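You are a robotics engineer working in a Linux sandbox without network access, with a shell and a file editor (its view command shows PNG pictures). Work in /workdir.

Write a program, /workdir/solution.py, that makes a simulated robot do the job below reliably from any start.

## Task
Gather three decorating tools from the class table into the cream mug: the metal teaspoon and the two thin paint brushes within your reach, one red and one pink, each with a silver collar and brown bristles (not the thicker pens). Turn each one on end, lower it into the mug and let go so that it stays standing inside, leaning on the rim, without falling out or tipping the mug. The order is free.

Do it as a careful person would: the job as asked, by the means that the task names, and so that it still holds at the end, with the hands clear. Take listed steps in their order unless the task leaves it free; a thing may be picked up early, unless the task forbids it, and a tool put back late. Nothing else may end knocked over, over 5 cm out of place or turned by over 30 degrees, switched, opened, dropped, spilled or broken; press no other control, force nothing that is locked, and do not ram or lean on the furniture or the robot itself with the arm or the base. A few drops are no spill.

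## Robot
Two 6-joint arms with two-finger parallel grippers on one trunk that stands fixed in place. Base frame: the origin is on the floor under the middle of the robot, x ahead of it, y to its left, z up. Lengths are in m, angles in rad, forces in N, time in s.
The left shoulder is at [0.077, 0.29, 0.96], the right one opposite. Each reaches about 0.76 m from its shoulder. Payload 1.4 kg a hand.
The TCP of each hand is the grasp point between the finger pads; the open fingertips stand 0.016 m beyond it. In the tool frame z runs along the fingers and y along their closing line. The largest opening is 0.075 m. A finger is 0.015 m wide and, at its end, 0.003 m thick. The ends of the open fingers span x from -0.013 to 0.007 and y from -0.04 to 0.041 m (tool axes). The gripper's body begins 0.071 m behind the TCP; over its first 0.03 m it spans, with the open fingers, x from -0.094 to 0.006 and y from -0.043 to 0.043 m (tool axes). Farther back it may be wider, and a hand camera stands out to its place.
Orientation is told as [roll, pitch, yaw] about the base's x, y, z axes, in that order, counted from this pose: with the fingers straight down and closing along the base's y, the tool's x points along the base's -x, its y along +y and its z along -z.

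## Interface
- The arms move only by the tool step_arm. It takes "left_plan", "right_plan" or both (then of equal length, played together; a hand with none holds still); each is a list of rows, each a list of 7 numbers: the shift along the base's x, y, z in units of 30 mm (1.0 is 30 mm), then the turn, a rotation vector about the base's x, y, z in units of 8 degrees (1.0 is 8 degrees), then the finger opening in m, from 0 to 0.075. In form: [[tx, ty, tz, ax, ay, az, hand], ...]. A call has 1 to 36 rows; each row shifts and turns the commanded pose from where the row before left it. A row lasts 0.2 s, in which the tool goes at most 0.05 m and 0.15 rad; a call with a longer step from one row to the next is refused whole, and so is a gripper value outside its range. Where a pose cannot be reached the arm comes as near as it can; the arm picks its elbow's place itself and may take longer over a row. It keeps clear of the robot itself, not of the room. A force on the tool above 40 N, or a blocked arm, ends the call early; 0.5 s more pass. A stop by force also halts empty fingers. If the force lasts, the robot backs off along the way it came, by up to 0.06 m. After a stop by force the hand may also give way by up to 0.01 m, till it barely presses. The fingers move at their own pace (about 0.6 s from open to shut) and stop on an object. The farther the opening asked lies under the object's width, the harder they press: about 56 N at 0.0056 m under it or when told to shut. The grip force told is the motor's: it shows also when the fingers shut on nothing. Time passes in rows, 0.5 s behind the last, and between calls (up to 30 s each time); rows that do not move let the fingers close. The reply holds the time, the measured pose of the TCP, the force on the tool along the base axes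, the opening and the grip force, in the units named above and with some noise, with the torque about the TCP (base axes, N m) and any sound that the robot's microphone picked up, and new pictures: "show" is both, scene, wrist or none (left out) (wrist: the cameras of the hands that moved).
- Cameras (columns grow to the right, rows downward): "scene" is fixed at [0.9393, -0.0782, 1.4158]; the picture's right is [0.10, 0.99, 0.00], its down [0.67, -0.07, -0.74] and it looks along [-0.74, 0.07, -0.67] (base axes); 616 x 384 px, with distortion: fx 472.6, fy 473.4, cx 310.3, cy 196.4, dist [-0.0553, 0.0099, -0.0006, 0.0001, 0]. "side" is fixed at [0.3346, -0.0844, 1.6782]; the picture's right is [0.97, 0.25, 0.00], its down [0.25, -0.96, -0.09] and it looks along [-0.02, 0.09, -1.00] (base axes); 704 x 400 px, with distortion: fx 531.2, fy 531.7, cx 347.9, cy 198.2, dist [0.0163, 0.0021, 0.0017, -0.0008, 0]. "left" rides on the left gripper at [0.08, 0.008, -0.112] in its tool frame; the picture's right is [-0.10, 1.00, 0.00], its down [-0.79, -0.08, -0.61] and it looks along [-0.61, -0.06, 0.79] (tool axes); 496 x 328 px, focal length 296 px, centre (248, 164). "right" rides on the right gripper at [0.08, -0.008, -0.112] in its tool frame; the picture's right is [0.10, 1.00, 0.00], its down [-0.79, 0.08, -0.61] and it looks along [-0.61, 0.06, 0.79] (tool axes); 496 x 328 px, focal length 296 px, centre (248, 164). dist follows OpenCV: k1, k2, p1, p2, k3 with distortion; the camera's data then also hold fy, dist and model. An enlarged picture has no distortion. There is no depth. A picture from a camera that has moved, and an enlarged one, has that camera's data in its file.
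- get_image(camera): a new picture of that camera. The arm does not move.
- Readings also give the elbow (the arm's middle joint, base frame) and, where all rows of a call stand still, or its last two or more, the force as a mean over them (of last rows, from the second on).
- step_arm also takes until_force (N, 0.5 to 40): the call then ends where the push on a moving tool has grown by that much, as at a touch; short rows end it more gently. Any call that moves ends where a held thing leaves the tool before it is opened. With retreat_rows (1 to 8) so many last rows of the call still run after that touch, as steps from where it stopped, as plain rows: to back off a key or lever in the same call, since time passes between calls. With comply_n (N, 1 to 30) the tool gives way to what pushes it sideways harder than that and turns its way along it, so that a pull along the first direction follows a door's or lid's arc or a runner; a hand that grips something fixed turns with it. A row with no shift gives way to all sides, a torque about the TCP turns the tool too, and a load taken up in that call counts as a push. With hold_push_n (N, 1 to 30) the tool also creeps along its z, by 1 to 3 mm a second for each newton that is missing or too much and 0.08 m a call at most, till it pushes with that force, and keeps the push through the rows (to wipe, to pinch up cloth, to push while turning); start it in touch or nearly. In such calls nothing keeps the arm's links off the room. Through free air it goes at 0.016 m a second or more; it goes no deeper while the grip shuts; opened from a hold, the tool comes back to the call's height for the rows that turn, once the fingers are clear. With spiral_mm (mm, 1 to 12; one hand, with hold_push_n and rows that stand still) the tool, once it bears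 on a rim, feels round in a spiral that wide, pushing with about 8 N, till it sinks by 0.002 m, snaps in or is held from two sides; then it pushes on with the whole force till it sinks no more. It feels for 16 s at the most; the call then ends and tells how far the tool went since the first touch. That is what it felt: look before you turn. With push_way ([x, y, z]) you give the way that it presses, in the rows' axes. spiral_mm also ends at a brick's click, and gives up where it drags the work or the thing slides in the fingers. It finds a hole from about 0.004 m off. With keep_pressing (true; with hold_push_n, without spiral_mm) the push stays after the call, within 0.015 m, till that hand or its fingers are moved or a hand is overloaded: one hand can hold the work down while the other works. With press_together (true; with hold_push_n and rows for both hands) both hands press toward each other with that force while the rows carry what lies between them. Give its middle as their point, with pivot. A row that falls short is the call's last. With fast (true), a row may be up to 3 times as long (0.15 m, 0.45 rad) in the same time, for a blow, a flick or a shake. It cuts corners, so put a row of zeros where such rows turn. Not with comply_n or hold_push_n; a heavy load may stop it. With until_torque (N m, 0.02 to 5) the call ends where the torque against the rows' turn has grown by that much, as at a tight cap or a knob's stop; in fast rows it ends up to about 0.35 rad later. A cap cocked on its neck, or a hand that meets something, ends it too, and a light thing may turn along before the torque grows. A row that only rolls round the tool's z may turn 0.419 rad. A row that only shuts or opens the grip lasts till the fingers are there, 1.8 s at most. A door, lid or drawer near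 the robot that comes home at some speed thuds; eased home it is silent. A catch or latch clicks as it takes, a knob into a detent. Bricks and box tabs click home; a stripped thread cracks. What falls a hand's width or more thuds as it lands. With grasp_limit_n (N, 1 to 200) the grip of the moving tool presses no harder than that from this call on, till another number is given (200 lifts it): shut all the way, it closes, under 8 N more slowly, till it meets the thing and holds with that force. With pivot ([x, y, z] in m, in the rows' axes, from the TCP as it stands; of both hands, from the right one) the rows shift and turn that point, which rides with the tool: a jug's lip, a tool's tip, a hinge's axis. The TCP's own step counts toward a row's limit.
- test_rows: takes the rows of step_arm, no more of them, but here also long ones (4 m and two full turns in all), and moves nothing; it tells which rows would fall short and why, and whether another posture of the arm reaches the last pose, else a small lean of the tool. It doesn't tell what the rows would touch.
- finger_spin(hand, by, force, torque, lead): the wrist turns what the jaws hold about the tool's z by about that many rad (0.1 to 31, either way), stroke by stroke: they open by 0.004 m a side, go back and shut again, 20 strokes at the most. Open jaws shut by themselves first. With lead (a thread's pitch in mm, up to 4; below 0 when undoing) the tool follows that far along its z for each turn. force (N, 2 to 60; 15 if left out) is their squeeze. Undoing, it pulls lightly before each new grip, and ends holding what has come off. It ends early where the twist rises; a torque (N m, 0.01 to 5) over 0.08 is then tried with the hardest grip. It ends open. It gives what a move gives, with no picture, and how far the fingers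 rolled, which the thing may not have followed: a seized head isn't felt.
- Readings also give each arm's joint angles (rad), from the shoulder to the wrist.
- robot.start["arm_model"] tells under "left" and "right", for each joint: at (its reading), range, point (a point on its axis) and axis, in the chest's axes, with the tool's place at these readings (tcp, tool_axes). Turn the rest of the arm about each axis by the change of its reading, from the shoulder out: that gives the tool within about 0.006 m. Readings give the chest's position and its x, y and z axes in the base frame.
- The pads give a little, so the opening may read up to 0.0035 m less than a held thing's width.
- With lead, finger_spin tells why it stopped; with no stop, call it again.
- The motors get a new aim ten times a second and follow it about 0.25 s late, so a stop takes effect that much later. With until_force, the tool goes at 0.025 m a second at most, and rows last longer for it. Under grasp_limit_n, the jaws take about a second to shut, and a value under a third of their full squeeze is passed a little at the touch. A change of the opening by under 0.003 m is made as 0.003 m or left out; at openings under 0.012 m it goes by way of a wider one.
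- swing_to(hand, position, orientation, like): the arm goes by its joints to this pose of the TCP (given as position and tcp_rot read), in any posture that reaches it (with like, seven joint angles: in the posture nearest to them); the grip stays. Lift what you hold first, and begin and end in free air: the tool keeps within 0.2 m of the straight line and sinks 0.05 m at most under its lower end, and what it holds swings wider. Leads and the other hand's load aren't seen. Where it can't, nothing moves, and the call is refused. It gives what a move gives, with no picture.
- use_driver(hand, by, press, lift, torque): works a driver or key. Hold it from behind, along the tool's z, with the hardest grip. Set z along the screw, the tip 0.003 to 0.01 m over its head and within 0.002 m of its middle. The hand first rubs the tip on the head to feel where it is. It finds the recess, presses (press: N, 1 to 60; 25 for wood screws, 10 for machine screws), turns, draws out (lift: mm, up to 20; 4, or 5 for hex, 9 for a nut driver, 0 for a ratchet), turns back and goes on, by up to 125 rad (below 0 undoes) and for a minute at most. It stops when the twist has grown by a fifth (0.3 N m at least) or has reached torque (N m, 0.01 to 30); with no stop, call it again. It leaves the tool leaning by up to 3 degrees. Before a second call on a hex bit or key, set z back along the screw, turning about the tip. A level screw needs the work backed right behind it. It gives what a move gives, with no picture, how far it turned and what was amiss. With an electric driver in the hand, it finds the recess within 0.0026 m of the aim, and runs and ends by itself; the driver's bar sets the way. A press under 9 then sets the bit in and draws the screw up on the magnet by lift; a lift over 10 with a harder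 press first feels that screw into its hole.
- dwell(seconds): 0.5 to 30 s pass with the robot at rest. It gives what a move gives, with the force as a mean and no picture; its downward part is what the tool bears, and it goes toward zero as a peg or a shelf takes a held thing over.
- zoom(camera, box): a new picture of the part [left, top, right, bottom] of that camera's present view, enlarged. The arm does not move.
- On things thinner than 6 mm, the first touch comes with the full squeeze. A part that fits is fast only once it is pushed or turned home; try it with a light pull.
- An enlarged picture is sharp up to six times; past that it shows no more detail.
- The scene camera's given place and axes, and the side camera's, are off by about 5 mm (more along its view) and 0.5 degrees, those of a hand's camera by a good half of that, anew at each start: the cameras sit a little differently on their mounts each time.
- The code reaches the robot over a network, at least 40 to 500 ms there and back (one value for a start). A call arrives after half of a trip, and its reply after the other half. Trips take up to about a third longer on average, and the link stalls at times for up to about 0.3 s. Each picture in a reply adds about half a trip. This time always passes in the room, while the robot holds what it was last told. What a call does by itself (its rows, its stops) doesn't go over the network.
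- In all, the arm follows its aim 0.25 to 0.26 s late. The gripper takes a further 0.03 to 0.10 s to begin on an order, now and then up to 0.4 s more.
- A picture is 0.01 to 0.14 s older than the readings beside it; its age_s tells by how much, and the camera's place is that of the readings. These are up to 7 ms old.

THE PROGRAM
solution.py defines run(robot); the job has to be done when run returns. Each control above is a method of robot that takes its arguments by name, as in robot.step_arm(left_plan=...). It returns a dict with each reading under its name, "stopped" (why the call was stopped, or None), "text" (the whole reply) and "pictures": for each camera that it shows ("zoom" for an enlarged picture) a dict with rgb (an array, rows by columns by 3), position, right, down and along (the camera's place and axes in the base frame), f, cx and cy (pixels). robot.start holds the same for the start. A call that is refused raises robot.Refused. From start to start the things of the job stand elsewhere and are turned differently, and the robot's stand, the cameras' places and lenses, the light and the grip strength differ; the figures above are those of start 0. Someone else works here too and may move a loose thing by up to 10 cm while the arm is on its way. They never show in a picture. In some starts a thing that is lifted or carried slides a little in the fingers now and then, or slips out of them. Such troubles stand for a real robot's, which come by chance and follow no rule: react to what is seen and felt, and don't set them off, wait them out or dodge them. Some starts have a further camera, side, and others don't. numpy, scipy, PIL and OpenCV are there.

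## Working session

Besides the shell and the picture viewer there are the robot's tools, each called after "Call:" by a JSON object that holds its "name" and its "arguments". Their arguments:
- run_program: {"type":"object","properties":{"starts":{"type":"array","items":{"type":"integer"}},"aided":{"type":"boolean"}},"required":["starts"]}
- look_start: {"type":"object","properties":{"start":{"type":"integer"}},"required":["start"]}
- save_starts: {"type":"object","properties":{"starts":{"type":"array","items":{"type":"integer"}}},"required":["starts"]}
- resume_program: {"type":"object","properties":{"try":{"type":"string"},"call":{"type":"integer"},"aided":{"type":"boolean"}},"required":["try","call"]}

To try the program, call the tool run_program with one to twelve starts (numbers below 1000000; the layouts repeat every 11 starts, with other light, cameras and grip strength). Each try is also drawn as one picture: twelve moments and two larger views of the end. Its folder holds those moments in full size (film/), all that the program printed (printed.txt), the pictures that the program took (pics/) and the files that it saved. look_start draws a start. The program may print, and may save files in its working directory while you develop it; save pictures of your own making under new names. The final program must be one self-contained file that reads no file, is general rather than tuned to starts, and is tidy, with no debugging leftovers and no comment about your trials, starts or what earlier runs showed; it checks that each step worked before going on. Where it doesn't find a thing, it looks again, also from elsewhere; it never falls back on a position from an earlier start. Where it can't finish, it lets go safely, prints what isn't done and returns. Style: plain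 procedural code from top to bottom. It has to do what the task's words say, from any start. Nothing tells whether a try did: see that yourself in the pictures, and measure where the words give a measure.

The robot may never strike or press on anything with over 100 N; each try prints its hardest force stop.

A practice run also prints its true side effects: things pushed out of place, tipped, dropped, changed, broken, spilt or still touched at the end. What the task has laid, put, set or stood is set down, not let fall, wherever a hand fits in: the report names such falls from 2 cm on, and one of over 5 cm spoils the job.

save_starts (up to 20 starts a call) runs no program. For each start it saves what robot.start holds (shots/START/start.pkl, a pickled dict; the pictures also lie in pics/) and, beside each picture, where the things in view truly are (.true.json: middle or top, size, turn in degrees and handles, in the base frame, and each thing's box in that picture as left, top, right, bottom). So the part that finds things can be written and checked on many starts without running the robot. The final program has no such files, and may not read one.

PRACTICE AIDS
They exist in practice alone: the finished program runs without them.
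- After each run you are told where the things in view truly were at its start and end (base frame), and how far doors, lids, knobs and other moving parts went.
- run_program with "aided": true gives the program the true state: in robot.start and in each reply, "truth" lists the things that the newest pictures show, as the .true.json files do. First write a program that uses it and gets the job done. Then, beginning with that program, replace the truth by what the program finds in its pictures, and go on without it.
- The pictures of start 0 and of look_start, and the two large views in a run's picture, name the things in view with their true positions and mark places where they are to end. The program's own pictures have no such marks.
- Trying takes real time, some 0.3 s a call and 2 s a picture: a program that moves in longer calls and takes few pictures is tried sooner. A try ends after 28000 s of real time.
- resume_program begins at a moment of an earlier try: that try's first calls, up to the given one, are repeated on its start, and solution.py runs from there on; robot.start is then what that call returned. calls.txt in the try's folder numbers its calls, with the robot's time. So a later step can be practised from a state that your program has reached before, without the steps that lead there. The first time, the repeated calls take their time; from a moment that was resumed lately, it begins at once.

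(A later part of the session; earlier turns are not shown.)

```bash
cd /workdir && cat src/c_plan.py
```

```text
# ---------------------------------------------------------------- planning
# A tool is taken near one end, with the rest of it under the sloping side of the fingers,
# so that it hangs down when the hand comes to the mug from the side. A grip tells where
# the tool lies in the hand: its free end ("foot") and the way from there to its other end ("rise").

CROSSBAR = ([-0.03, -0.41, 0.83], [0.2, 0.41, 0.89])
CLUTTER_TOP = TABLE + 0.09
IN_VIEW = np.array([-0.04, 0.0, 0.13])
SEARCH_SPOTS = np.stack(grid([0.32, 0.48, 0.64], [-0.36, -0.12, 0.12, 0.36], [TABLE]), -1)
DROP = 0.005
AWKWARD, TOO_COSTLY = 8, 30

# Where a tool may be pinched: the distance from its tail (from its head if negative), the fingers'
# openings on the way down and just before they close, the widths that a good grip reads, and how far
# the hand may be rolled before its higher finger passes over the tool.
HOLDS = {"handle": {"at": 0.028, "open": 0.024, "near": 0.013, "widths": (0.0055, 0.0095), "roll": 7},
         "bowl": {"at": -0.022, "open": 0.046, "near": 0.034, "widths": (0.024, 0.03), "roll": 10},
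         "neck": {"at": 0.075, "open": 0.024, "near": 0.013, "widths": (0.001, 0.007), "roll": 35},
         "tail": {"at": 0.018, "open": 0.024, "near": 0.013, "widths": (0.0015, 0.0075), "roll": 14},
         "collar": {"at": -0.022, "open": 0.024, "near": 0.013, "widths": (0.002, 0.0075), "roll": 20},
         "belly": {"at": -0.045, "open": 0.024, "near": 0.013, "widths": (0.002, 0.0085), "roll": 27}}


def shortfall(gap, wanted):
    """0 where the gap is as wide as wanted, 1 where it is gone, and steeply more beyond."""
    return (np.maximum(wanted - gap, 0) / wanted) ** 2


def holds_of(name):
    """The holds by the tail, by the head and by the middle."""
    return ("handle", "bowl", "neck") if name == "teaspoon" else ("tail", "collar", "belly")


def standing_points(rig, lowest):
    """Points of the tools that already stand in the mug."""
    points = np.zeros((0, 3))
    for name, tool in rig["standing"].items():
        tail, way = ends(name, rig["mug"] + tool["foot"], tool["rise"], tool["by_head"])
        aside = np.cross(UP, way) * (0.011 if name == "teaspoon" else 0) / norm(way[:2])
        shaft = tail + np.linspace(0, LENGTH[name], 24)[:, None] * way
        points = np.vstack([points, shaft, shaft[-5] + aside, shaft[-5] - aside])
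    return points[points[:, 2] > lowest]


def mug_top(rig):
    return standing_points(rig, MUG_RIM)[:, 2].max(initial=MUG_RIM)


def crowding(rig, hand, position, axes, opening):
    """Cost of poses for coming near the joints' limits, the trunk, the mug and what stands in it."""
    ring = rig["mug"] * [1, 1, 0]
    mug = np.concatenate([ring + MUG_OUTER * AROUND + height * UP for height in (MUG_RIM, MUG_RIM - 0.04)])
    handle = np.concatenate([ring + radius * AROUND[::2] + height * UP
                             for radius, height in ((0.058, HANDLE_TOP), (HANDLE_OUT, HANDLE_TOP - 0.018))])
    gaps = [gap_to_hand(position, axes, opening, points).min(-1, initial=1)
            for points in (mug, standing_points(rig, MUG_RIM), handle)]
    trunk = gap_to_box(placed(position, axes, hand_points(opening)), *CROSSBAR).min(-1)
    return (np.minimum(shortfall(joint_room(joints_for(hand, position, axes)), 0.08), 2) + 8 * shortfall(trunk, 0.035)
            + 8 * shortfall(gaps[0], 0.014) + 4 * shortfall(gaps[1] - 0.004, 0.016) + np.minimum(shortfall(gaps[2], 0.012), 3))


def blocking(rig, points, spot):
    """Cost of sets of an arm's points for coming between the scene camera and a spot."""
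    sight = rig["scene_at"] - spot
    share = np.clip((points - spot) @ sight / (sight @ sight), 0, 1)
    return np.minimum(shortfall(norm(points - spot - share[..., None] * sight).min(-1) - 0.05, 0.05), 1)


def headroom(points):
    """Height of points over the things on the table, which may be taller beside the work area."""
    return points[..., 2] - CLUTTER_TOP - 0.13 * soft(np.abs(points[..., 1]), 0.42, 0.52)


def parking_place(rig, hand):
    """Joint angles that keep the arm out of the other one's way and out of the scene camera's view."""
    usual = np.radians([68 * SIDE[hand], -5, 85, 65, 90, 0])
    q = usual + np.radians(np.stack(grid(SIDE[hand] * np.arange(-60, 31, 15), [-40, -30, -15, 0, 15, 30], [-45, -20, 0, 20, 40],
                                         [-30, 0], [0], [0]), -1))
    points = np.concatenate([arm_points(hand, q), placed(*tool_pose(hand, q), np.array([[0, 0, -0.02], [0.08, 0, -0.12]]))], 1)
    hidden = np.mean([blocking(rig, points, spot) for spot in SEARCH_SPOTS], 0)
    in_front = np.minimum(points[..., 0] - 0.22, 0.5 - SIDE[hand] * points[..., 1]).max(1)
    cost = (20 * hidden + 0.3 * norm(q - usual) + 5 * shortfall(norm(points - rig["scene_at"]).min(1), 0.25)
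            + 20 * np.maximum(in_front, 0) + 100 * np.maximum(CLUTTER_TOP + 0.2 - points[..., 2].min(1), 0))
    return q[cost.argmin()]


def pick_pose(pick):
    """The hand's pose with its fingertips on the table, and the grip that it gets there."""
    tail, way, by_head, tilt, roll = (pick[key] for key in ("tail", "way", "by_head", "tilt", "roll"))
    length, hold = LENGTH[pick["name"]], HOLDS[pick["hold"]]
    foot, rise = (tail, way) if by_head else (tail + length * way, -way)
    ahead = -np.sign(tilt) * rise
    axes = hand_axes(np.arctan2(ahead[1], ahead[0]), tilt, roll)
    position = tail + hold["at"] % length * way - axes @ [0.005 * np.sign(tilt), 0, 0.016]
    position -= (tail[2] - TABLE) * np.cross(ahead, axes[:, 1]) / np.cos(roll)
    return position, axes, {"foot": (foot - position) @ axes, "rise": rise @ axes, "up": pick["up"] @ axes,
                            "by_head": by_head, "open": hold["open"]}


def hover_place(pick, axes):
    """Where the hand's camera has the whole tool in view before the fingers."""
    return middle_of(pick["name"], pick) - axes @ IN_VIEW


def nearest_joints(hand, position, axes):
    """Joint angles within their ranges for a pose; where it is out of reach, the hand keeps its height and leans."""
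    q = joints_for(hand, position, axes)
    if joint_room(q) >= 0:
        return q

    def misfit(angles):
        place, turned = tool_pose(hand, angles)
        return np.r_[(place - position) * [10, 10, 100], (turned - axes).ravel()]

    return least_squares(misfit, np.clip(q, JOINT_LOW + 0.01, JOINT_HIGH - 0.01), bounds=(JOINT_LOW, JOINT_HIGH)).x


def insertion(rig, grip, axes, shift, heights):
    """The hand's places while the tool's foot sinks to each of the heights, its shaft staying inside the rim."""
    rise, heights = axes @ grip["rise"], np.asarray(heights)[:, None, None]
    slant = rise / rise[:, 2:] * [1, 1, 0]
    feet = rig["mug"] * [1, 1, 0] + shift + heights * UP - slant * np.maximum(MUG_RIM - heights, 0) / 2
    return feet - axes @ grip["foot"], feet


def tangling(rig, feet, rises, half_width):
    """Cost of stances for coming near the mug's wall, or near the other tools on the way down and while toppling to the rim."""
    lean = norm(rises[:, :2])
    toward = rises * [1, 1, 0] / lean[:, None]
    at_rim = feet + rises * ((MUG_RIM - feet[:, 2]) / rises[:, 2])[:, None]
    walls = MUG_INNER - np.maximum(norm((feet - rig["mug"])[:, :2]) + half_width, norm((at_rim - rig["mug"])[:, :2]) + 0.004)
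    cost = 3 * shortfall(walls, 0.016) + 4 * shortfall(lean, 0.25) * bool(rig["standing"])
    others = standing_points(rig, 0) - feet[:, None]
    to_go = MUG_INNER - 0.004 - np.sum((at_rim - rig["mug"]) * toward, 1)
    for share, weight in ((0, 2), (0.5, 1), (1, 1)):
        shaft = at_rim + share * to_go[:, None] * toward - feet
        apart = norm(np.cross(others, shaft[:, None])).min(-1, initial=1) / norm(shaft) - half_width - 0.004
        cost += weight * shortfall(apart, 0.014)
    return cost


def plan_release(rig, hand, name, grip):
    """The best way to stand a held tool in the mug: its cost, the hand's axes and the shift from the mug's middle."""
    lean, toward, spin = grid(np.radians([5, 11, 17, 23]), np.radians(np.arange(0, 360, 30)), np.radians(np.arange(0, 360, 8)))
    upright = Rotation.align_vectors([UP], [grip["rise"]])[0].as_matrix()
    axes = turn(lean[:, None] * heading(toward + np.pi / 2)) @ turn(spin[:, None] * UP) @ upright
    heights = [MUG_FLOOR + DROP, MUG_RIM - 0.03, mug_top(rig) + 0.02]
    places, _ = insertion(rig, grip, axes, 0, heights)
    q = joints_for(hand, places, np.broadcast_to(axes, places.shape + (3,)))
    room = joint_room(q).min(0)
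    hidden = sum(blocking(rig, arm_points(hand, q[stage]), rig["mug"] + (height - TABLE) * UP)
                 for stage, height in ((0, MUG_RIM), (2, MUG_RIM), (2, heights[2] + 0.05)))
    shifts = np.vstack([[0, 0, 0], 0.012 * AROUND[::6]])
    index, shift = grid(np.nonzero(room > 0)[0], np.arange(len(shifts)))
    if not len(index):
        return np.inf, None, None
    axes, shift = axes[index], shifts[shift]
    places, feet = insertion(rig, grip, axes, shift, heights)
    half_width = 0.012 if name == "teaspoon" and not grip["by_head"] else 0.004
    cost = (tangling(rig, feet[0], axes @ grip["rise"], half_width) + 2 * lean[index] + 20 * norm(shift)
            + shortfall(room[index], 0.08) + hidden[index])
    best = np.argsort(cost)[:500]
    cost = cost[best] + sum(crowding(rig, hand, place[best], axes[best], grip["open"]) for place in places[:2])
    lowest = placed(places[0][best], axes[best], hand_points(0))[..., 2].min(1)
    cost += 4 * shortfall(lowest - TABLE - 0.03, 0.06)
    return cost.min(), axes[best[cost.argmin()]], shift[best[cost.argmin()]]


def pick_cost(rig, pick):
    """Cost of a pick for the poses that it goes through and for how securely it grips."""
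    position, axes, grip = pick_pose(pick)
    hover = hover_place(pick, axes)
    places, axes = np.array([position, position + 0.04 * UP, (position + hover) / 2, hover]), np.array([axes] * 4)
    if joint_room(joints_for(pick["hand"], places[:2], axes[:2])).min() < 0.025:
        return np.inf
    tilt, rolled = pick["tilt"], np.degrees(pick["roll"]) / HOLDS[pick["hold"]]["roll"]
    return (crowding(rig, pick["hand"], places, axes, grip["open"]).max() + 2.5 * rolled ** 2
            + (10 * max(tilt - 0.3, 0) ** 2 if tilt > 0 else 1.5 + 20 * tilt ** 2) + (pick["hold"] in ("bowl", "tail")))


def pick_options(rig, name, pose, holds, spent):
    """Picks with each hand, hold and tilt at their best roll, with their costs, cheapest first; spent ones cost more."""
    options = []
    for hand in rig["hands"]:
        for by_head, hold in zip((False, True), holds):
            for tilt in np.radians([10, 17, 24, 31, 38, 45, -10, -17, -24]):
                picks = [dict(pose, name=name, hand=hand, hold=hold, by_head=by_head, tilt=tilt, roll=roll)
                         for roll in np.radians(HOLDS[hold]["roll"]) * np.linspace(-1, 1, 11)]
                costs = [pick_cost(rig, pick) for pick in picks]
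                options.append((min(costs) + 2 * spent.count((hand, hold)), picks[np.argmin(costs)]))
    return sorted(options, key=lambda option: option[0])


def free_places(rig, name, tail, way):
    """Tails and ways near a lying tool where the table is bare."""
    view, length = calibrated(rig, rig["survey"]), LENGTH[name]
    colours = balanced(view)
    busy = np.maximum(soft(colours.min(2), -0.35, -0.6), soft(colours[..., 0] - colours[..., 2], 0.15, 0.3))
    x, y, angle = grid(np.linspace(-0.15, 0.15, 11), np.linspace(-0.15, 0.15, 11), np.radians(np.arange(-90, 91, 18)))
    ways = heading(np.arctan2(way[1], way[0]) + angle)
    tails = tail + length / 2 * (way - ways) + np.c_[x, y, 0 * x]
    along, aside = grid(np.linspace(-0.015, length + 0.015, 18), np.linspace(-0.02, 0.02, 7))
    points = tails[:, None] + along[:, None] * ways[:, None] + aside[:, None] * np.cross(UP, ways)[:, None]
    values, seen = sample(view, busy, points)
    own = norm(points - tail - np.clip((points - tail) @ way, 0, length)[..., None] * way) < 0.018
    blocked = np.where(own, 0, np.where(seen & past_mug(view, rig["mug"], points), values, 1)).mean(1) > 0.04
    blocked |= norm((points - rig["mug"])[..., :2]).min(1) < MUG_OUTER + 0.02
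    return tails[~blocked], ways[~blocked]


def plan_shift(rig, name, pose, spent):
    """A pick by the middle that lays the tool down where it is easier to take, with the cost of both picks."""
    holds = holds_of(name)
    first_cost, first = pick_options(rig, name, pose, 2 * holds[2:], spent)[0]
    seconds = [dict(first, hand=hand, hold=hold, by_head=by_head, tilt=0.54, roll=0.0)
               for hand in rig["hands"] for by_head, hold in zip((False, True), holds)]
    releases = [plan_release(rig, second["hand"], name, pick_pose(second)[2])[0] for second in seconds]
    best, lowest = None, np.inf
    for tail, way in zip(*free_places(rig, name, pose["tail"], pose["way"])):
        laid = {"tail": tail, "way": way}
        cost = first_cost + pick_cost(rig, dict(first, **laid)) / 2 + 5 * norm(middle_of(name, laid) - middle_of(name, pose))
        if cost < lowest:
            cost += min(pick_cost(rig, dict(second, **laid)) + release for second, release in zip(seconds, releases))
        if cost < lowest:
            best, lowest = dict(first, laid=laid), cost
    return lowest, best


def plan_pick(rig, name, pose, spent):
    """The best pick for taking a lying tool to the mug, or else for laying it down nearer; None if there is none."""
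    best, lowest = None, TOO_COSTLY
    for cost, pick in pick_options(rig, name, pose, holds_of(name)[:2], spent):
        if cost < lowest:
            cost += plan_release(rig, pick["hand"], name, pick_pose(pick)[2])[0]
        if cost < lowest:
            best, lowest = pick, cost
    if lowest > AWKWARD:
        cost, pick = plan_shift(rig, name, pose, spent)
        if cost + 3 < lowest:
            return pick
    return best


def gap_to_cylinder(points, centre, radius, top):
    out, above = norm(points[..., :2] - centre[:2]) - radius, points[..., 2] - top
    return np.where((out > 0) & (above > 0), np.hypot(out, above), np.maximum(out, above))


def route(rig, hand, goal, load=None):
    """Joint waypoints to the goal that keep the hand and its load over the things on the table."""
    start = true_joints(rig, hand)
    body = hand_points(rig["opening"][hand])
    share = np.linspace(0, 1, 21)[:, None]
    bends = np.sin(np.pi * share * [1, 2, 3, 4])
    top = mug_top(rig) if rig["mug"] is not None else None

    def path(values):
        return start + share * (goal - start) + bends @ values.reshape(-1, 6)

    def misfit(values):
        q = path(values)
        points = placed(*tool_pose(hand, q), body if load is None else np.vstack([body, load]))
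        gaps = [headroom(points), gap_to_box(points, *CROSSBAR) - 0.025]
        if top is not None:
            gaps.append(gap_to_cylinder(points, rig["mug"], 0.08, top))
        terms = [values * np.repeat([1, 2, 3, 4], 6), 100 * np.maximum(0.015 - np.min(gaps, -1), 0), 100 * np.minimum(joint_room(q), 0)]
        if load is not None:
            middle = points[:, len(body):].mean(1)
            terms.append(8 * (middle - middle[0] - share * (middle[-1] - middle[0])))
        return np.concatenate([term.ravel() for term in terms])

    return path(least_squares(misfit, np.zeros(24), max_nfev=25).x)[1:]


def viewpoint(rig, hand, spot, roll=None):
    """Joint angles from which the hand's camera looks down on a spot, or None."""
    yaw, tilt, lean, distance = grid(np.radians(np.arange(0, 360, 12)), np.radians([-25, -15, -5, 5, 15, 25]),
                                     np.radians([-15, 0, 15]), [0.24, 0.29, 0.34])
    axes = hand_axes(yaw, tilt, lean)
    sight = axes @ [-0.45, 0, 0.893]
    position = spot - axes @ rig["mount"][hand][0] - distance[:, None] * sight
    q = joints_for(hand, position, axes)
    points = placed(position, axes, hand_points(WIDE_OPEN))
    free = (joint_room(q) > 0.03) & (headroom(points).min(1) > 0.04) & (gap_to_box(points, *CROSSBAR).min(1) > 0.04)
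    if rig["mug"] is not None:
        free &= gap_to_cylinder(points, rig["mug"], 0.08, mug_top(rig)).min(1) > 0.025
    effort = np.abs(q[:, 5] - roll) if roll is not None else 0.1 * norm(q - true_joints(rig, hand))
    cost = effort + 5 * (1 + sight[:, 2]) + 2 * distance
    return q[free][cost[free].argmin()] if free.any() else None
```

```bash
cd /workdir && cat src/d_act.py src/e_run.py
```

```text
# ------------------------------------------------------------------ looking

WORK_AREA = np.stack(grid([0.16, 0.82], [-0.5, 0.5], [TABLE, TABLE + 0.1]), -1)
WORK_MIDDLE = np.array([0.5, 0.0, TABLE])
SURE_OF_MUG, STILL_THE_MUG = 0.56, 0.43
SHIFTED = 0.012
SURE = {"teaspoon": {"lying": 0.39, "again": 0.2, "close": 0.1, "held": 0.13, "standing": 0.08},
        "red brush": {"lying": 0.66, "again": 0.4, "close": 0.32, "held": 0.3, "standing": 0.15},
        "pink brush": {"lying": 0.66, "again": 0.4, "close": 0.32, "held": 0.3, "standing": 0.15}}


def park(rig, hand):
    goal = parking_place(rig, hand)
    rig["opening"][hand] = WIDE_OPEN
    for _ in range(2):
        if np.abs(true_joints(rig, hand) - goal).max() > 0.2:
            follow(rig, hand, route(rig, hand, goal), 0.045)


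def travel(rig, hand, goal, load=None):
    """Take one arm to the goal with the other one out of its way; gives the reason for a stop, or None."""
    park(rig, "left" if hand == "right" else "right")
    return follow(rig, hand, route(rig, hand, goal, load), 0.045 if load is None else 0.035)


def look_at(rig, hand, spot, roll=None):
    """Take a hand picture of a spot from above; None if the arm cannot get there."""
    goal = viewpoint(rig, hand, spot, roll)
    if goal is None or travel(rig, hand, goal):
        return None
    return hand_view(rig, hand)


def registered(rig, view):
    return register(rig, view) or calibrated(rig, view)


def patterned_spots(rig, hand):
    """Places on the table with much pattern that the hand's camera can look at, best first."""
    survey = calibrated(rig, rig["survey"])
    points = plane_points(WORK_MIDDLE, 0.45, 0.0015, TABLE)
    pattern, _ = texture(survey, points)
    light = sample(survey, balanced(survey), points)[0].min(2) > -0.45
    worth = blur(np.minimum(np.abs(pattern), 0.4) * light, 35)[::20, ::20].ravel()
    spots = points[::20, ::20].reshape(-1, 3)
    worth *= soft(norm(spots - shoulder(hand)), 0.85, 0.55) * soft(norm(spots - WORK_MIDDLE), 0.6, 0.2)
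    chosen = []
    for _ in range(3):
        chosen.append(spots[worth.argmax()])
        worth *= norm(spots - chosen[-1]) > 0.1
    return chosen


def calibrate(rig, hand):
    """Register hand pictures taken with the wrist rolled three ways; tells whether enough of them fitted."""
    views, fitted = [], 0
    spots = patterned_spots(rig, hand)
    for spot, roll in zip(2 * spots, [-1.5, 0, 1.5, 0.7, -0.7, 0]):
        view = look_at(rig, hand, spot, roll)
        if view is not None:
            views.append(view)
            fitted += register(rig, view, coarse=True) is not None
        if fitted == 3:
            break
    park(rig, hand)
    if fitted < 2:
        return False
    rig["cast"][hand] = colour_cast(views)
    return register_fingertips(rig, views)


def search(rig, find, sure, near, place_of):
    """Try a finder on hand pictures all over the table, from a likely place outward; a glimpse gets a second look."""
    for spot in sorted(SEARCH_SPOTS, key=lambda place: norm(place - near)):
        for _ in range(2):
            view = look_at(rig, min(rig["hands"], key=lambda hand: norm(spot - shoulder(hand))), spot)
            found, score = (None, 0) if view is None else find(registered(rig, view), spot, 0.2)
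            if score >= sure:
                return found
            if score < sure / 2:
                break
            spot = place_of(found)
    return None


def survey(rig):
    """Take the arms out of the way, picture the table and find the mug; tells whether it was found."""
    for hand in SIDE:
        park(rig, hand)
    rig["survey"] = scene_view(rig, WORK_AREA)
    rig["cast"]["scene"] = colour_cast([rig["survey"]])
    mug, score = find_mug(rig["survey"], WORK_MIDDLE, 0.55)
    if score < SURE_OF_MUG:
        mug = search(rig, find_mug, SURE_OF_MUG, WORK_MIDDLE if rig["mug"] is None else rig["mug"], np.array)
    if mug is not None:
        rig["mug"] = mug
    return mug is not None


def find_on_table(rig, name, view, centre, half):
    """Like find_lying, but blind to the mug and to what stands in it."""
    body = [rig["mug"] + MUG_OUTER * AROUND + height * UP for height in (0, MUG_RIM - TABLE)]
    return find_lying(without(view, np.vstack(body + [standing_points(rig, MUG_RIM)])), name, centre, half)


def locate(rig, name, last_pick):
    """A lying tool's pose, or None. The hands look too if the scene camera shows it nowhere, or where it was missed."""
    pose, score = find_on_table(rig, name, rig["survey"], WORK_MIDDLE, 0.55)
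    if score < SURE[name]["lying"]:
        pose = None
    elif last_pick is None or "grip" in last_pick or norm(pose["tail"] - last_pick["tail"]) > SHIFTED:
        return pose
    near = WORK_MIDDLE if last_pick is None else last_pick["tail"]
    return search(rig, partial(find_on_table, rig, name), SURE[name]["lying"], near, partial(middle_of, name)) or pose


def watch_mug(rig):
    """Picture the mug and the space over it. Gives the view and how far the mug has moved, None if it is not seen."""
    view = scene_view(rig, rig["mug"] + np.stack(grid([-0.12, 0.12], [-0.12, 0.12], [0.09, 0.26]), -1))
    mug, score = find_mug(view, rig["mug"], 0.13)
    if score < STILL_THE_MUG or (score < SURE_OF_MUG and norm(mug - rig["mug"]) > SHIFTED):
        return view, None
    moved, rig["mug"] = norm(mug - rig["mug"]), mug
    return view, moved


def check_mug(rig, hand):
    """Look into the mug from above and from the side, and note which tools stand in it and how they lean."""
    above = look_at(rig, hand, rig["mug"] + (MUG_RIM - TABLE) * UP)
    if not survey(rig):
        return
    views, mugs = [rig["survey"]], [rig["mug"]]
    if above is not None:
        mug, score = find_mug(above, rig["mug"], 0.03)
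        if score >= SURE_OF_MUG:
            views, mugs = views + [above], mugs + [mug]
    for name, expected in rig["standing"].items():
        tool, score = find_standing(views, mugs, name, expected)
        lying = find_on_table(rig, name, rig["survey"], WORK_MIDDLE, 0.55)[1] >= SURE[name]["lying"]
        seen = score >= SURE[name]["standing"] and not lying
        rig["standing"][name] = dict(tool if seen else expected, seen=seen)
# ------------------------------------------------------------------ handling
# Each step gives None when it has worked, or else says what went wrong.

ATTEMPTS = 6


def move(rig, hand, places, axes, pace, **options):
    """Move through places with the hand's axes kept, then take out what the soft joints fell short."""
    waypoints = [nearest_joints(hand, place, axes) for place in places]
    return follow(rig, hand, waypoints, pace, **options) or follow(rig, hand, waypoints[-1:], 0.01)


def over(position, *heights):
    return position + np.array(heights)[:, None] * UP


def holding(rig, hand):
    return rig["opening"][hand] == 0 and rig["reply"][hand + "_opening"] > 0.0008


def load_points(name, grip):
    return grip["foot"] + np.linspace(0, LENGTH[name], 5)[:, None] * grip["rise"]


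def aim(rig, pick):
    """Bring the open fingers just over the tool, correcting its place from above and from close by."""
    name, hand = pick["name"], pick["hand"]
    for _ in range(2):
        axes = pick_pose(pick)[1]
        rig["opening"][hand] = WIDE_OPEN
        if travel(rig, hand, nearest_joints(hand, hover_place(pick, axes), axes)):
            return "the way to it was blocked"
        pose, score = refind_lying(registered(rig, hand_view(rig, hand)), name, pick["tail"], pick["way"])
        if score < SURE[name]["again"]:
            return "it no longer lay where it had been seen"
        # The slanting view tells the place along the tool less well than the place across it.
        pick.update(pose, tail=pose["tail"] + (pick["tail"] - pose["tail"]) @ pose["way"] / 2 * pose["way"])
        position, axes, _ = pick_pose(pick)
        if joint_room(joints_for(hand, position, axes)) < 0:
            return "it lay just out of reach"
        rig["opening"][hand] = HOLDS[pick["hold"]]["open"]
        if move(rig, hand, over(position, 0.04, 0.018), axes, 0.025):
            return "the way down to it was blocked"
        close, score = refind_lying(hand_view(rig, hand), name, pick["tail"], pick["way"])
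        if score >= SURE[name]["close"]:
            before, now = ((seen["tail"] - position) @ np.cross(UP, seen["way"]) for seen in (pose, close))
            pick["tail"] = pick["tail"] + np.clip(now - before, -0.006, 0.006) * np.cross(UP, pose["way"])
            break
    return None


def pinch(rig, pick):
    """Feel for the table with the fingertips, close them on the tool and lift it."""
    hand, hold = pick["hand"], HOLDS[pick["hold"]]
    position, axes, pick["grip"] = pick_pose(pick)
    stop = follow(rig, hand, [nearest_joints(hand, position + 0.004 * UP, axes)], 0.005)
    for opening, then in ((hold["open"], hold["near"]), (hold["near"], 0.0)):
        still = [0.0] * 6 + [opening]
        stop = (stop or step(rig, hand, [still] * 5, hold_push_n=3, push_way=[0, 0, -1])
                or step(rig, hand, [[0, 0, 0.004 / 0.03, 0, 0, 0, opening], still, still]) or set_opening(rig, hand, then))
    if stop or not hold["widths"][0] < rig["reply"][hand + "_opening"] < hold["widths"][1]:
        set_opening(rig, hand, hold["open"])
        return "the fingers did not close squarely on it"
    follow(rig, hand, [nearest_joints(hand, place, axes) for place in over(position, 0.04, 0.09)], 0.02)
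    return None if holding(rig, hand) else "it slipped out as it was lifted"


def watch_grip(rig, pick, view):
    """Correct the grip from a scene view of the held tool; gives how far its foot has slid."""
    name, hand = pick["name"], pick["hand"]
    grip, score = find_held(view, rig["survey"], name, pick["grip"], tool_pose(hand, true_joints(rig, hand)),
                            rig["reply"][hand + "_opening"], rig["mug"])
    if score < SURE[name]["held"]:
        return 0.0
    slid, pick["grip"] = norm(grip["foot"] - pick["grip"]["foot"]), grip
    return slid


def lower_into_mug(rig, pick):
    """Turn the held tool on end over the mug and lower it in by stages, starting again if the mug or the grip shifts."""
    name, hand = pick["name"], pick["hand"]
    for _ in range(5):
        cost, axes, shift = plan_release(rig, hand, name, pick["grip"])
        if cost > TOO_COSTLY:
            return "the mug could not be reached with it"
        passed = []
        for height in (mug_top(rig) + 0.03, MUG_RIM + 0.01, MUG_RIM - 0.035, MUG_FLOOR + DROP):
            place = insertion(rig, pick["grip"], axes[None], shift, [height])[0][0, 0]
            if passed:
                stop = move(rig, hand, [place], axes, 0.015, until_force=18)
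            else:
                stop = travel(rig, hand, nearest_joints(hand, place, axes), load_points(name, pick["grip"])) or move(rig, hand, [place], axes, 0.01)
            passed.append(place)
            if not holding(rig, hand):
                return None if height < MUG_RIM else "it slipped out on the way to the mug"
            short = tool_pose(hand, true_joints(rig, hand))[0][2] - place[2]
            if stop and (short > 0.015 or len(passed) == 1):
                break
            view, moved = watch_mug(rig)
            if moved is None and len(passed) == 1 and not pick["unseen"]:
                pick["unseen"] = True
                return "the mug was not in sight"
            if (moved or 0) > SHIFTED or (height > MUG_RIM and watch_grip(rig, pick, view) > 2 * SHIFTED):
                break
        else:
            return None
        if len(passed) > 1:
            move(rig, hand, passed[-2::-1], axes, 0.015)
    return "it could not be lowered into the mug"


def expect_in_mug(rig, pick, toward):
    """Note that the tool should now stand in the mug, leaning in the given direction."""
    feet, rises = leaning(-0.02 * heading(np.array([toward]))[:, :2], np.array([toward]), 0.031)
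    rig["standing"][pick["name"]] = {"foot": feet[0], "rise": rises[0], "by_head": pick["by_head"], "seen": False}


def let_go(rig, pick):
    """Open the fingers in the mug and draw them back from the tool, which falls over against the rim."""
    hand = pick["hand"]
    position, axes = tool_pose(hand, true_joints(rig, hand))
    set_opening(rig, hand, HOLDS[pick["hold"]]["open"])
    follow(rig, hand, [nearest_joints(hand, place, axes) for place in over(position - 0.03 * axes[:, 2], 0.015, 0.08)], 0.02)
    lean = axes @ pick["grip"]["rise"]
    expect_in_mug(rig, pick, np.arctan2(lean[1], lean[0]))
    rig["opening"][hand] = WIDE_OPEN


def put_back(rig, pick):
    """Lay the held tool down at the pick's place."""
    hand = pick["hand"]
    position, axes, _ = pick_pose(pick)
    for _ in range(3):
        stop = travel(rig, hand, nearest_joints(hand, position + 0.09 * UP, axes), load_points(pick["name"], pick["grip"]))
        if not holding(rig, hand):
            return
        if not stop:
            break
    move(rig, hand, over(position, 0.04, 0.006), axes, 0.015)
    set_opening(rig, hand, HOLDS[pick["hold"]]["open"])


def rise(rig, pick):
    """Lift the empty fingers straight off the table."""
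    hand = pick["hand"]
    position, axes = tool_pose(hand, true_joints(rig, hand))
    rig["opening"][hand] = HOLDS[pick["hold"]]["open"]
    if position[2] < CLUTTER_TOP:
        follow(rig, hand, [nearest_joints(hand, position + 0.07 * UP, axes)], 0.025)


def gather(rig, name, earlier):
    """One attempt to find a tool and stand it in the mug; earlier holds the picks of the attempts before."""
    pose = locate(rig, name, earlier[-1] if earlier else None)
    if pose is None:
        if earlier and name not in rig["standing"]:
            expect_in_mug(rig, earlier[-1], 0.0)
        return "it was not found on the table"
    rig["standing"].pop(name, None)
    pick = plan_pick(rig, name, pose, [(before["hand"], before["hold"]) for before in earlier])
    if pick is None:
        return "no hand can take it to the mug from where it lies"
    pick["unseen"] = any(before["unseen"] for before in earlier)
    earlier.append(pick)
    trouble = aim(rig, pick) or pinch(rig, pick)
    if trouble is None and "laid" in pick:
        pick.update(pick["laid"])
        trouble = "it had to be laid down nearer first"
    trouble = trouble or lower_into_mug(rig, pick)
    if trouble is None:
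        let_go(rig, pick)
        return None
    if holding(rig, pick["hand"]):
        put_back(rig, pick)
    rise(rig, pick)
    return trouble


def run(robot):
    rig = make_rig(robot)
    survey(rig)
    rig["hands"] = [hand for hand in SIDE if calibrate(rig, hand)]
    if not rig["hands"]:
        print("Not done: the cameras could not be matched with each other, so nothing was touched.")
        return
    survey(rig)
    picks, troubles = {name: [] for name in LENGTH}, {name: [] for name in LENGTH}
    while True:
        waiting = [name for name in LENGTH if not rig["standing"].get(name, {}).get("seen")]
        open_to_try = [name for name in waiting if len(troubles[name]) < ATTEMPTS]
        if not open_to_try or rig["mug"] is None:
            break
        name = min(open_to_try, key=lambda tool: len(troubles[tool]) // 3)
        trouble = gather(rig, name, picks[name])
        troubles[name].append(trouble or "it was let go in the mug but is not seen standing there")
        if trouble:
            print(f"The {name}: {trouble}.")
        if name in rig["standing"]:
            check_mug(rig, picks[name][-1]["hand"])
        else:
            survey(rig)
    for hand in SIDE:
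        park(rig, hand)
    for name in waiting:
        print(f"Not done: the {name} is not in the mug; {troubles[name][-1] if troubles[name] else 'the mug was not found'}.")
    if not waiting:
        print("The teaspoon and both brushes stand in the mug.")
```

```bash
cd /workdir && cat dev/lib.py dev/trace.py t35.py t16.py build.py
```

```text
import pickle,glob,sys,os,time,numpy as np,cv2
sys.path.insert(0,'/workdir')
from mont import mont
np.set_printoptions(precision=3,suppress=True,linewidth=200)
def load_src(g):
    for f in sorted(glob.glob('/workdir/src/*.py')): exec(compile(open(f).read(),f,'exec'),g)
load_src(globals())
class Fake:
    def __init__(s,start): s.start=start
def truth_of(reply):
    T={}
    for t in reply.get('truth') or []:
        if t['name'] in('paint brush','teaspoon','mug') and t['size'][0] in(0.136,0.156,0.14,0.116):
            k={0.136:'red',0.156:'pink',0.14:'spoon',0.116:'mug'}[t['size'][0]];u=heading(np.radians(t['yaw']));c=np.array(t['centre'])
            T[k]=(c-0.019*u if k=='mug' else c,u)
    return T
import feas
LAY=None
def layout(s):
    global LAY
    if LAY is None:
        d=os.getcwd();os.chdir('/workdir');LAY=feas.layouts();os.chdir(d)
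    return LAY[s%11]
def load(run,cal=True):
    log=pickle.load(open(f'/workdir/runs/{run}/log.pkl','rb'))
    rig=make_rig(Fake(log[0][2]))
    if cal and os.path.exists(f'/workdir/runs/{run}/cal.pkl'): rig['error'],rig['doubt']=pickle.load(open(f'/workdir/runs/{run}/cal.pkl','rb'))[:2]
    views=[]
    for i,(name,kw,r) in enumerate(log[1:],1):
        if 'left_joint angles' in r: rig['reply']=r
        for cam,p in (r.get('pictures') or {}).items():
            v=make_view(rig,kw['camera'] if cam=='zoom' else cam,p);v['call']=i;v['zoom']=cam=='zoom';v['reply']=rig['reply'];views.append(v)
    z=[]
    for name,kw,r in log[1:]:
        if name=='zoom': z.append(r['pictures']['zoom'])
        elif z: break
    rig['survey']=make_view(rig,'scene',stitched(z))
    rig['cast']['scene']=colour_cast([rig['survey']])
    for h in SIDE:
        vs=[v for v in views if v['camera']==h and not v['zoom']][:3]
        if vs: rig['cast'][h]=colour_cast(vs)
    for v in views: v['cast']=rig['cast'].get(v['camera'])
    return rig,views,log
def bgr(x): return np.ascontiguousarray(np.clip(x[...,::-1],0,255).astype(np.uint8))
def zoom_views(rig, log):
    """call -> stitched scene view (keyed by the last call of each run of zooms), with the reply before it"""
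    out={};z=[];reply=log[0][2]
    for i,(name,kw,r) in enumerate(log[1:]+[('end',{}, {})],1):
        if name=='zoom' and kw['camera']=='scene': z.append(r['pictures']['zoom']);tr=r.get('truth');continue
        if z: v=make_view(rig,'scene',stitched(z));v['reply']=reply;v['truth']=tr;v['call']=i-1;out[i-1]=v;z=[]
        if 'left_joint angles' in r: reply=r
    return out
def draw_line(im,view,a,b,col,k=1):
    p=project(view,np.array([a,b]))*k
    cv2.line(im,tuple(p[0].astype(int)),tuple(p[1].astype(int)),col,1,cv2.LINE_AA);cv2.circle(im,tuple(p[0].astype(int)),3,col,1)
def events(run): return pickle.load(open(f'/workdir/runs/{run}/cal.pkl','rb'))[2]
KEY={'teaspoon':0.14,'red brush':0.136,'pink brush':0.156,'mug':0.116}
def true_thing(reply,name):
    for t in reply.get('truth') or []:
        if t['name']=={'teaspoon':'teaspoon','mug':'mug'}.get(name,'paint brush') and abs(max(t['size'])-KEY[name])<0.0015 and (name!='mug' or abs(t['centre'][2]-0.779)<0.01): return t
EV = []
_rig = {}
_line = []
def _flush():
    if _line: print(' '.join(_line)); _line.clear()
def _wrap(fname, after):
    f = globals()[fname]
    def g(*a, **k):
        r = f(*a, **k); after(r, *a, **k); return r
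    globals()[fname] = g
def _ev(tag, **kw):
    rig = _rig['rig']
    EV.append(dict(tag=tag, call=len(LOG) - 1, error=rig["error"].copy(), mug=None if rig["mug"] is None else rig["mug"].copy(), standing=dict(rig["standing"]), **dict(_rig.get('now', {}), **kw)))
_wrap('make_rig', lambda r, *a: _rig.update(rig=r))
def _planned(p, rig, name, *a):
    _flush()
    if p:
        _rig['now'] = dict(name=name, hand=p['hand'])
        _line.append('%s %s %s t%.0f r%.0f' % (name[:4], p['hand'][0], p['hold'], np.degrees(p['tilt']), np.degrees(p['roll'])))
_wrap('plan_pick', _planned)
def _refound(r, view, name, tail, way):
    near = view['tool'][0][2] < TABLE + 0.06
    _ev('near' if near else 'hover', tail=tail, way=way, found=r); _line.append('%s%.2f' % ('n' if near else 'h', r[1]))
_wrap('refind_lying', _refound)
def _opened(r, rig, hand, opening, **k):
    if opening == 0: _line.append('o%.1f' % (1000 * rig['reply'][hand + '_opening']))
_wrap('set_opening', _opened)
def _held(r, view, before, name, grip, pose, opening, mug):
    _ev('entry', grip=grip, found=r); _line.append('held%.2f d%.0f o%.1f' % (r[1], 1000 * norm(r[0]['foot'] - grip['foot']), 1000 * opening))
_wrap('find_held', _held)
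def _watched(r, rig): _ev('watch', moved=r[1]); _line.append('m?' if r[1] is None else 'm%.0f' % (1000 * r[1]))
_wrap('watch_mug', _watched)
def _stood(r, views, mugs, name, expected):
    _ev('stand', name=name, found=r, expected=expected); _line.append('%s%d:%.2f' % (name[0].upper(), len(views), r[1]))
_wrap('find_standing', _stood)
def _looked(r, rig, hand, spot, roll=None):
    if r is not None: _ev('cal' if roll is not None else 'above' if spot[2] > TABLE + 0.01 else 'search', hand=hand)
    if roll is None and spot[2] < TABLE + 0.01: _line.append('.')
_wrap('look_at', _looked)
_wrap('survey', lambda r, rig: _ev('scene'))
_wrap('calibrate', lambda r, rig, hand: r or _line.append('NOCAL ' + hand))
def _released(r, rig, pick):
    p, R = tool_pose(pick['hand'], true_joints(rig, pick['hand'])); _line.append('L%.0f' % np.degrees(np.arccos((R @ pick['grip']['rise'])[2])))
_wrap('let_go', _released)
_run = run
def run(robot):
    try: _run(robot)
    finally:
        _flush(); _pickle.dump((_rig['rig']['error'], _rig['rig']['doubt'], EV), open('cal.pkl', 'wb'))
# bench of the lying detectors on logged runs with truth: true scores, face, and best false scores
exec(open('dev/lib.py').read())
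NAME=sys.argv[1]
def job(run):
    rig,views,log=load(run);Z=zoom_views(rig,log);V={v['call']:v for v in views if not v['zoom']};res=[];last=None;done=set()
    for e in events(run):
        v=Z.get(e['call']) or V.get(e['call']);tag=e['tag']
        if v is None or tag not in('scene','hover','near','search') or (tag in('hover','near') and e['name']!=NAME) or e['call'] in done: continue
        done.add(e['call'])
        rig['error']=e['error'];v=calibrated(rig,v);rig['mug']=e['mug'];rig['standing']=e['standing']
        t=true_thing(log[e['call']][2],NAME)
        if t is None and tag=='scene': t=next((x for x in (true_thing(log[c][2],NAME) for c in range(e['call'],e['call']-12,-1) if log[c][0]=='zoom') if x),None)
        lying=t is not None and 0.72<t['centre'][2]<0.755
        t0=time.time()
        if tag in('hover','near'): p,s=refind_lying(v,NAME,e['tail'],e['way'])
        elif tag=='scene': p,s=find_on_table(rig,NAME,v,WORK_MIDDLE,0.55)
        else: p,s=find_on_table(rig,NAME,v,on_plane(v,[v['cx'],v['cy']-60],TABLE),0.2)
        ok=False;d=None
        if lying and p:
            d=(p['tail']+LENGTH[NAME]/2*p['way']-t['centre'])[:2];ok=norm(d)<0.03 and p['way']@heading(np.radians(t['yaw']))>0.97
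        im=None
        if p:
            a,h=np.meshgrid(np.arange(-0.03,0.18,0.00065),np.arange(-0.035,0.035,0.00065))
            im=bgr(sample(v,v['rgb'],p['tail']+a[...,None]*p['way']+h[...,None]*np.cross(UP,p['way']))[0]);cv2.putText(im,'%s %s %d %.2f'%(run,tag,e['call'],s),(3,12),0,0.45,(0,0,255),1)
        res.append(dict(run=run,call=e['call'],tag=tag,s=s,ok=ok,lying=lying,face=p and p['up'][2],tilt=t and t['tilt'],d=d,im=im,t=time.time()-t0))
    return res
from multiprocessing import Pool
cv2.setNumThreads(1)
runs=sorted(os.path.basename(p) for a in sys.argv[2:] for p in glob.glob('runs/%s*'%a))
R=sum(Pool(2).map(job,runs,1),[]);pickle.dump(R,open('dev/t35.pkl','wb'))
for tag in('scene','hover','near','search'):
    r=[x for x in R if x['tag']==tag]
    if not r: continue
    print(tag,len(r),'t%.1f'%max(x['t'] for x in r),'true',np.sort([x['s'] for x in r if x['ok']])[:10].round(2),'false',np.sort([x['s'] for x in r if not x['ok']])[::-1][:8].round(2))
    if NAME=='teaspoon': print('   wrong face',[(x['run'][4:],x['call'],x['tilt'],round(x['s'],2)) for x in r if x['ok'] and (x['face']<0)!=(x['tilt']>90)])
    if tag=='scene': print('   missed',[(x['run'],x['call'],round(x['s'],2)) for x in r if x['lying'] and not x['ok']])
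F=sorted([x for x in R if not x['ok'] and x['im'] is not None and x['tag'] in('scene','search')],key=lambda x:-x['s'])[:8]
T=sorted([x for x in R if x['ok'] and x['tag'] in('scene','search')],key=lambda x:x['s'])[:8]
mont([x['im'] for x in F+T],'v/m.png',4)
import sys;exec(open('dev/lib.py').read())
# usage: t16.py name tags runs...
name=sys.argv[1];tags=sys.argv[2].split(',');out=[]
for run in sys.argv[3:]:
    rig,views,log=load(run);Z=zoom_views(rig,log);V={v['call']:v for v in views if not v['zoom']};done=set()
    for e in events(run):
        if e['tag'] in tags and (name=='all' or name in e.get('name','')) and e['call'] not in done:
            done.add(e['call']);rig['error']=e['error']
            v=Z.get(e['call']) or V[e['call']];v=calibrated(rig,v);im=bgr(v['rgb'])
            if e['tag'] in('hover','near') and 'found' in e: f=e['found'][0];t,w=(f['tail'],f['way']) if isinstance(f,dict) else f;n=np.cross(UP,w)*0.012;draw_line(im,v,t+n,t+n+LENGTH[e['name']]*w,(0,255,0))
            if e['tag']=='entry' and 'found' in e:
                rig['reply']=v['reply'];p,R=tool_pose(e['hand'],true_joints(rig,e['hand']))
                for g,col in((e['grip'],(255,0,0)),(e['found'][0],(0,255,0))): f=p+R@g['foot'];draw_line(im,v,f,f+LENGTH[e['name']]*R@g['rise'],col)
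            if e['tag'] in('entry','mid','scene','above','watch','stand'):
                c=project(v,e['mug']+(0.16 if e['tag']=='entry' else 0.1)*UP);h=v['f']*(0.13 if e['tag']=='entry' else 0.09)/norm(e['mug']+0.1*UP-v['at'])
                im=cv2.warpAffine(im,np.array([[165/h,0,165-c[0]*165/h],[0,165/h,165-c[1]*165/h]]),(330,330),flags=cv2.INTER_CUBIC)
            else: im=im[:,83:413]
            im=np.ascontiguousarray(im);cv2.putText(im,'%s %s %d'%(run[4:],e['tag'],e['call']),(3,14),0,0.5,(0,0,255),1);out.append(im)
mont(out,'v/m.png',int(os.environ.get('C',len(tags))))
import sys,glob
src=''.join(open(f).read().rstrip('\n')+'\n\n\n' for f in sorted(glob.glob('src/*.py'))).rstrip('\n')+'\n'
for f in sys.argv[1:]: src+='\n\n'+open(f).read()
if len(sys.argv)>1: src+='\n\n'+open('dev/record.py').read()
open('solution.py','w').write(src)
compile(src,'solution.py','exec')
print(len(src.splitlines()),'lines')
```

```bash
cd /workdir && time python3 t35.py teaspoon 019
```

```text
scene 46 t3.9 true [0.57 0.61 0.63 0.64 0.64 0.64 0.66 0.66 0.67 0.68] false [0.53 0.53 0.52 0.52 0.52 0.52 0.51 0.51]
   wrong face []
   missed []
hover 19 t0.1 true [0.41 0.44 0.45 0.46 0.49 0.5  0.5  0.57] false [0.29 0.15 0.15 0.15 0.14 0.11 0.04 0.03]
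   wrong face []
near 9 t0.1 true [0.37 0.41 0.41 0.49] false [0.51 0.43 0.41 0.16 0.08]
   wrong face []
search 97 t0.7 true [] false [0.21 0.2  0.19 0.17 0.17 0.17 0.16 0.16]
   wrong face []
real	1m43.890s
user	3m11.542s
sys	0m4.388s
```

View /workdir/v/m.png

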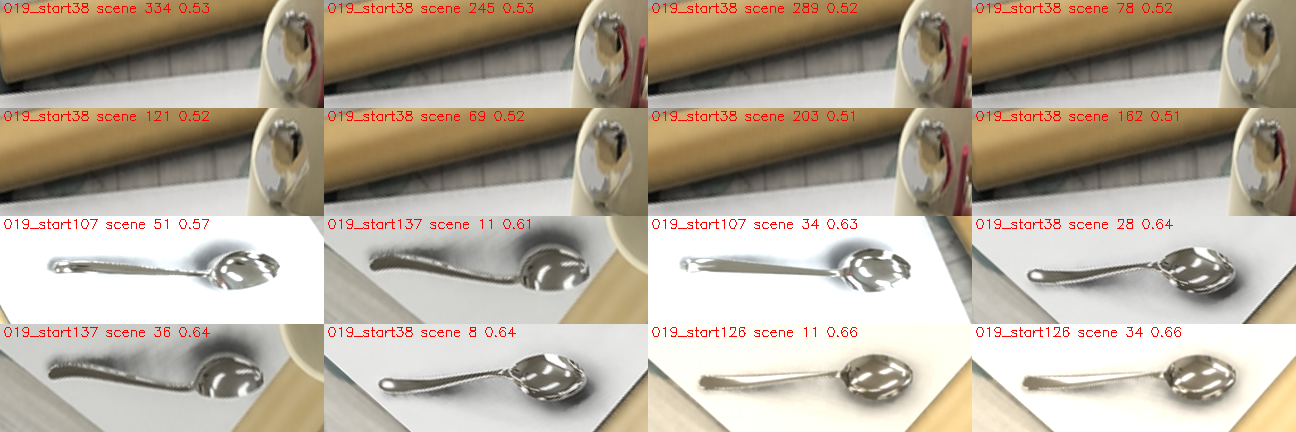

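```bash
cd /workdir && C=4 python3 t16.py teas hover,near 019_start143 && cat runs/019_start143/printed.txt | head -40; cat runs/019_start107/printed.txt | head
```

```text
teas r handle t31 r1 h0.49 n0.41 o6.8 m2 held0.31 d7 o6.5 m0 held0.19 d1 o6.5 m0 m2 L10 T2:0.17
The teaspoon: it no longer lay where it had been seen.
teas l bowl t31 r0 h0.04 . . . . . . . . . . . .
The teaspoon: it no longer lay where it had been seen.
teas l bowl t31 r0 h0.03
red  l tail t24 r3 h0.76 n0.66 o2.7 m0 held0.83 d4 o3.0 m1 held0.88 d1 o3.0 m1 m1 L9 R2:0.46
pink l collar t17 r-4 h0.92 n0.80 o4.2 m0 held0.79 d5 o4.2 m0 held0.80 d2 o4.2 m1 m1 L11 R2:0.21 P2:0.26 . . . . . . . . . . . .
The teaspoon: it no longer lay where it had been seen.
teas l bowl t31 r0 h0.03 . . . . . . . . . . . .
The teaspoon: it no longer lay where it had been seen.
teas l neck t31 r0 h0.03 . . . . . . . . . . . . .
The teaspoon: the fingers did not close squarely on it.
Not done: the teaspoon is not in the mug; the fingers did not close squarely on it.
teas r neck t17 r28 h0.29 n0.16 o0.0
cpu 135.3
The teaspoon: it no longer lay where it had been seen.
teas r handle t31 r0 h0.41 n0.08 h0.00
teas r handle t31 r0 h0.50 n0.41 o6.9 m1 held0.23 d7 o6.9 m0 held0.15 d9 o6.7 L9 T2:0.10
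red  l tail t-10 r0 h0.91 n0.50 o2.9 m0 held0.67 d13 o2.9 m0 held0.79 d1 o2.9 m0 m1 L19 T2:0.13 R2:0.50
The teaspoon and both brushes stand in the mug.
pink l collar t-10 r4 h0.74 n0.53 o4.2 m0 held0.78 d10 o4.0 m0 held0.81 d3 o4.0 m0 m1 L13 T2:0.18 R2:0.30 P2:0.30
cpu 70.1
```

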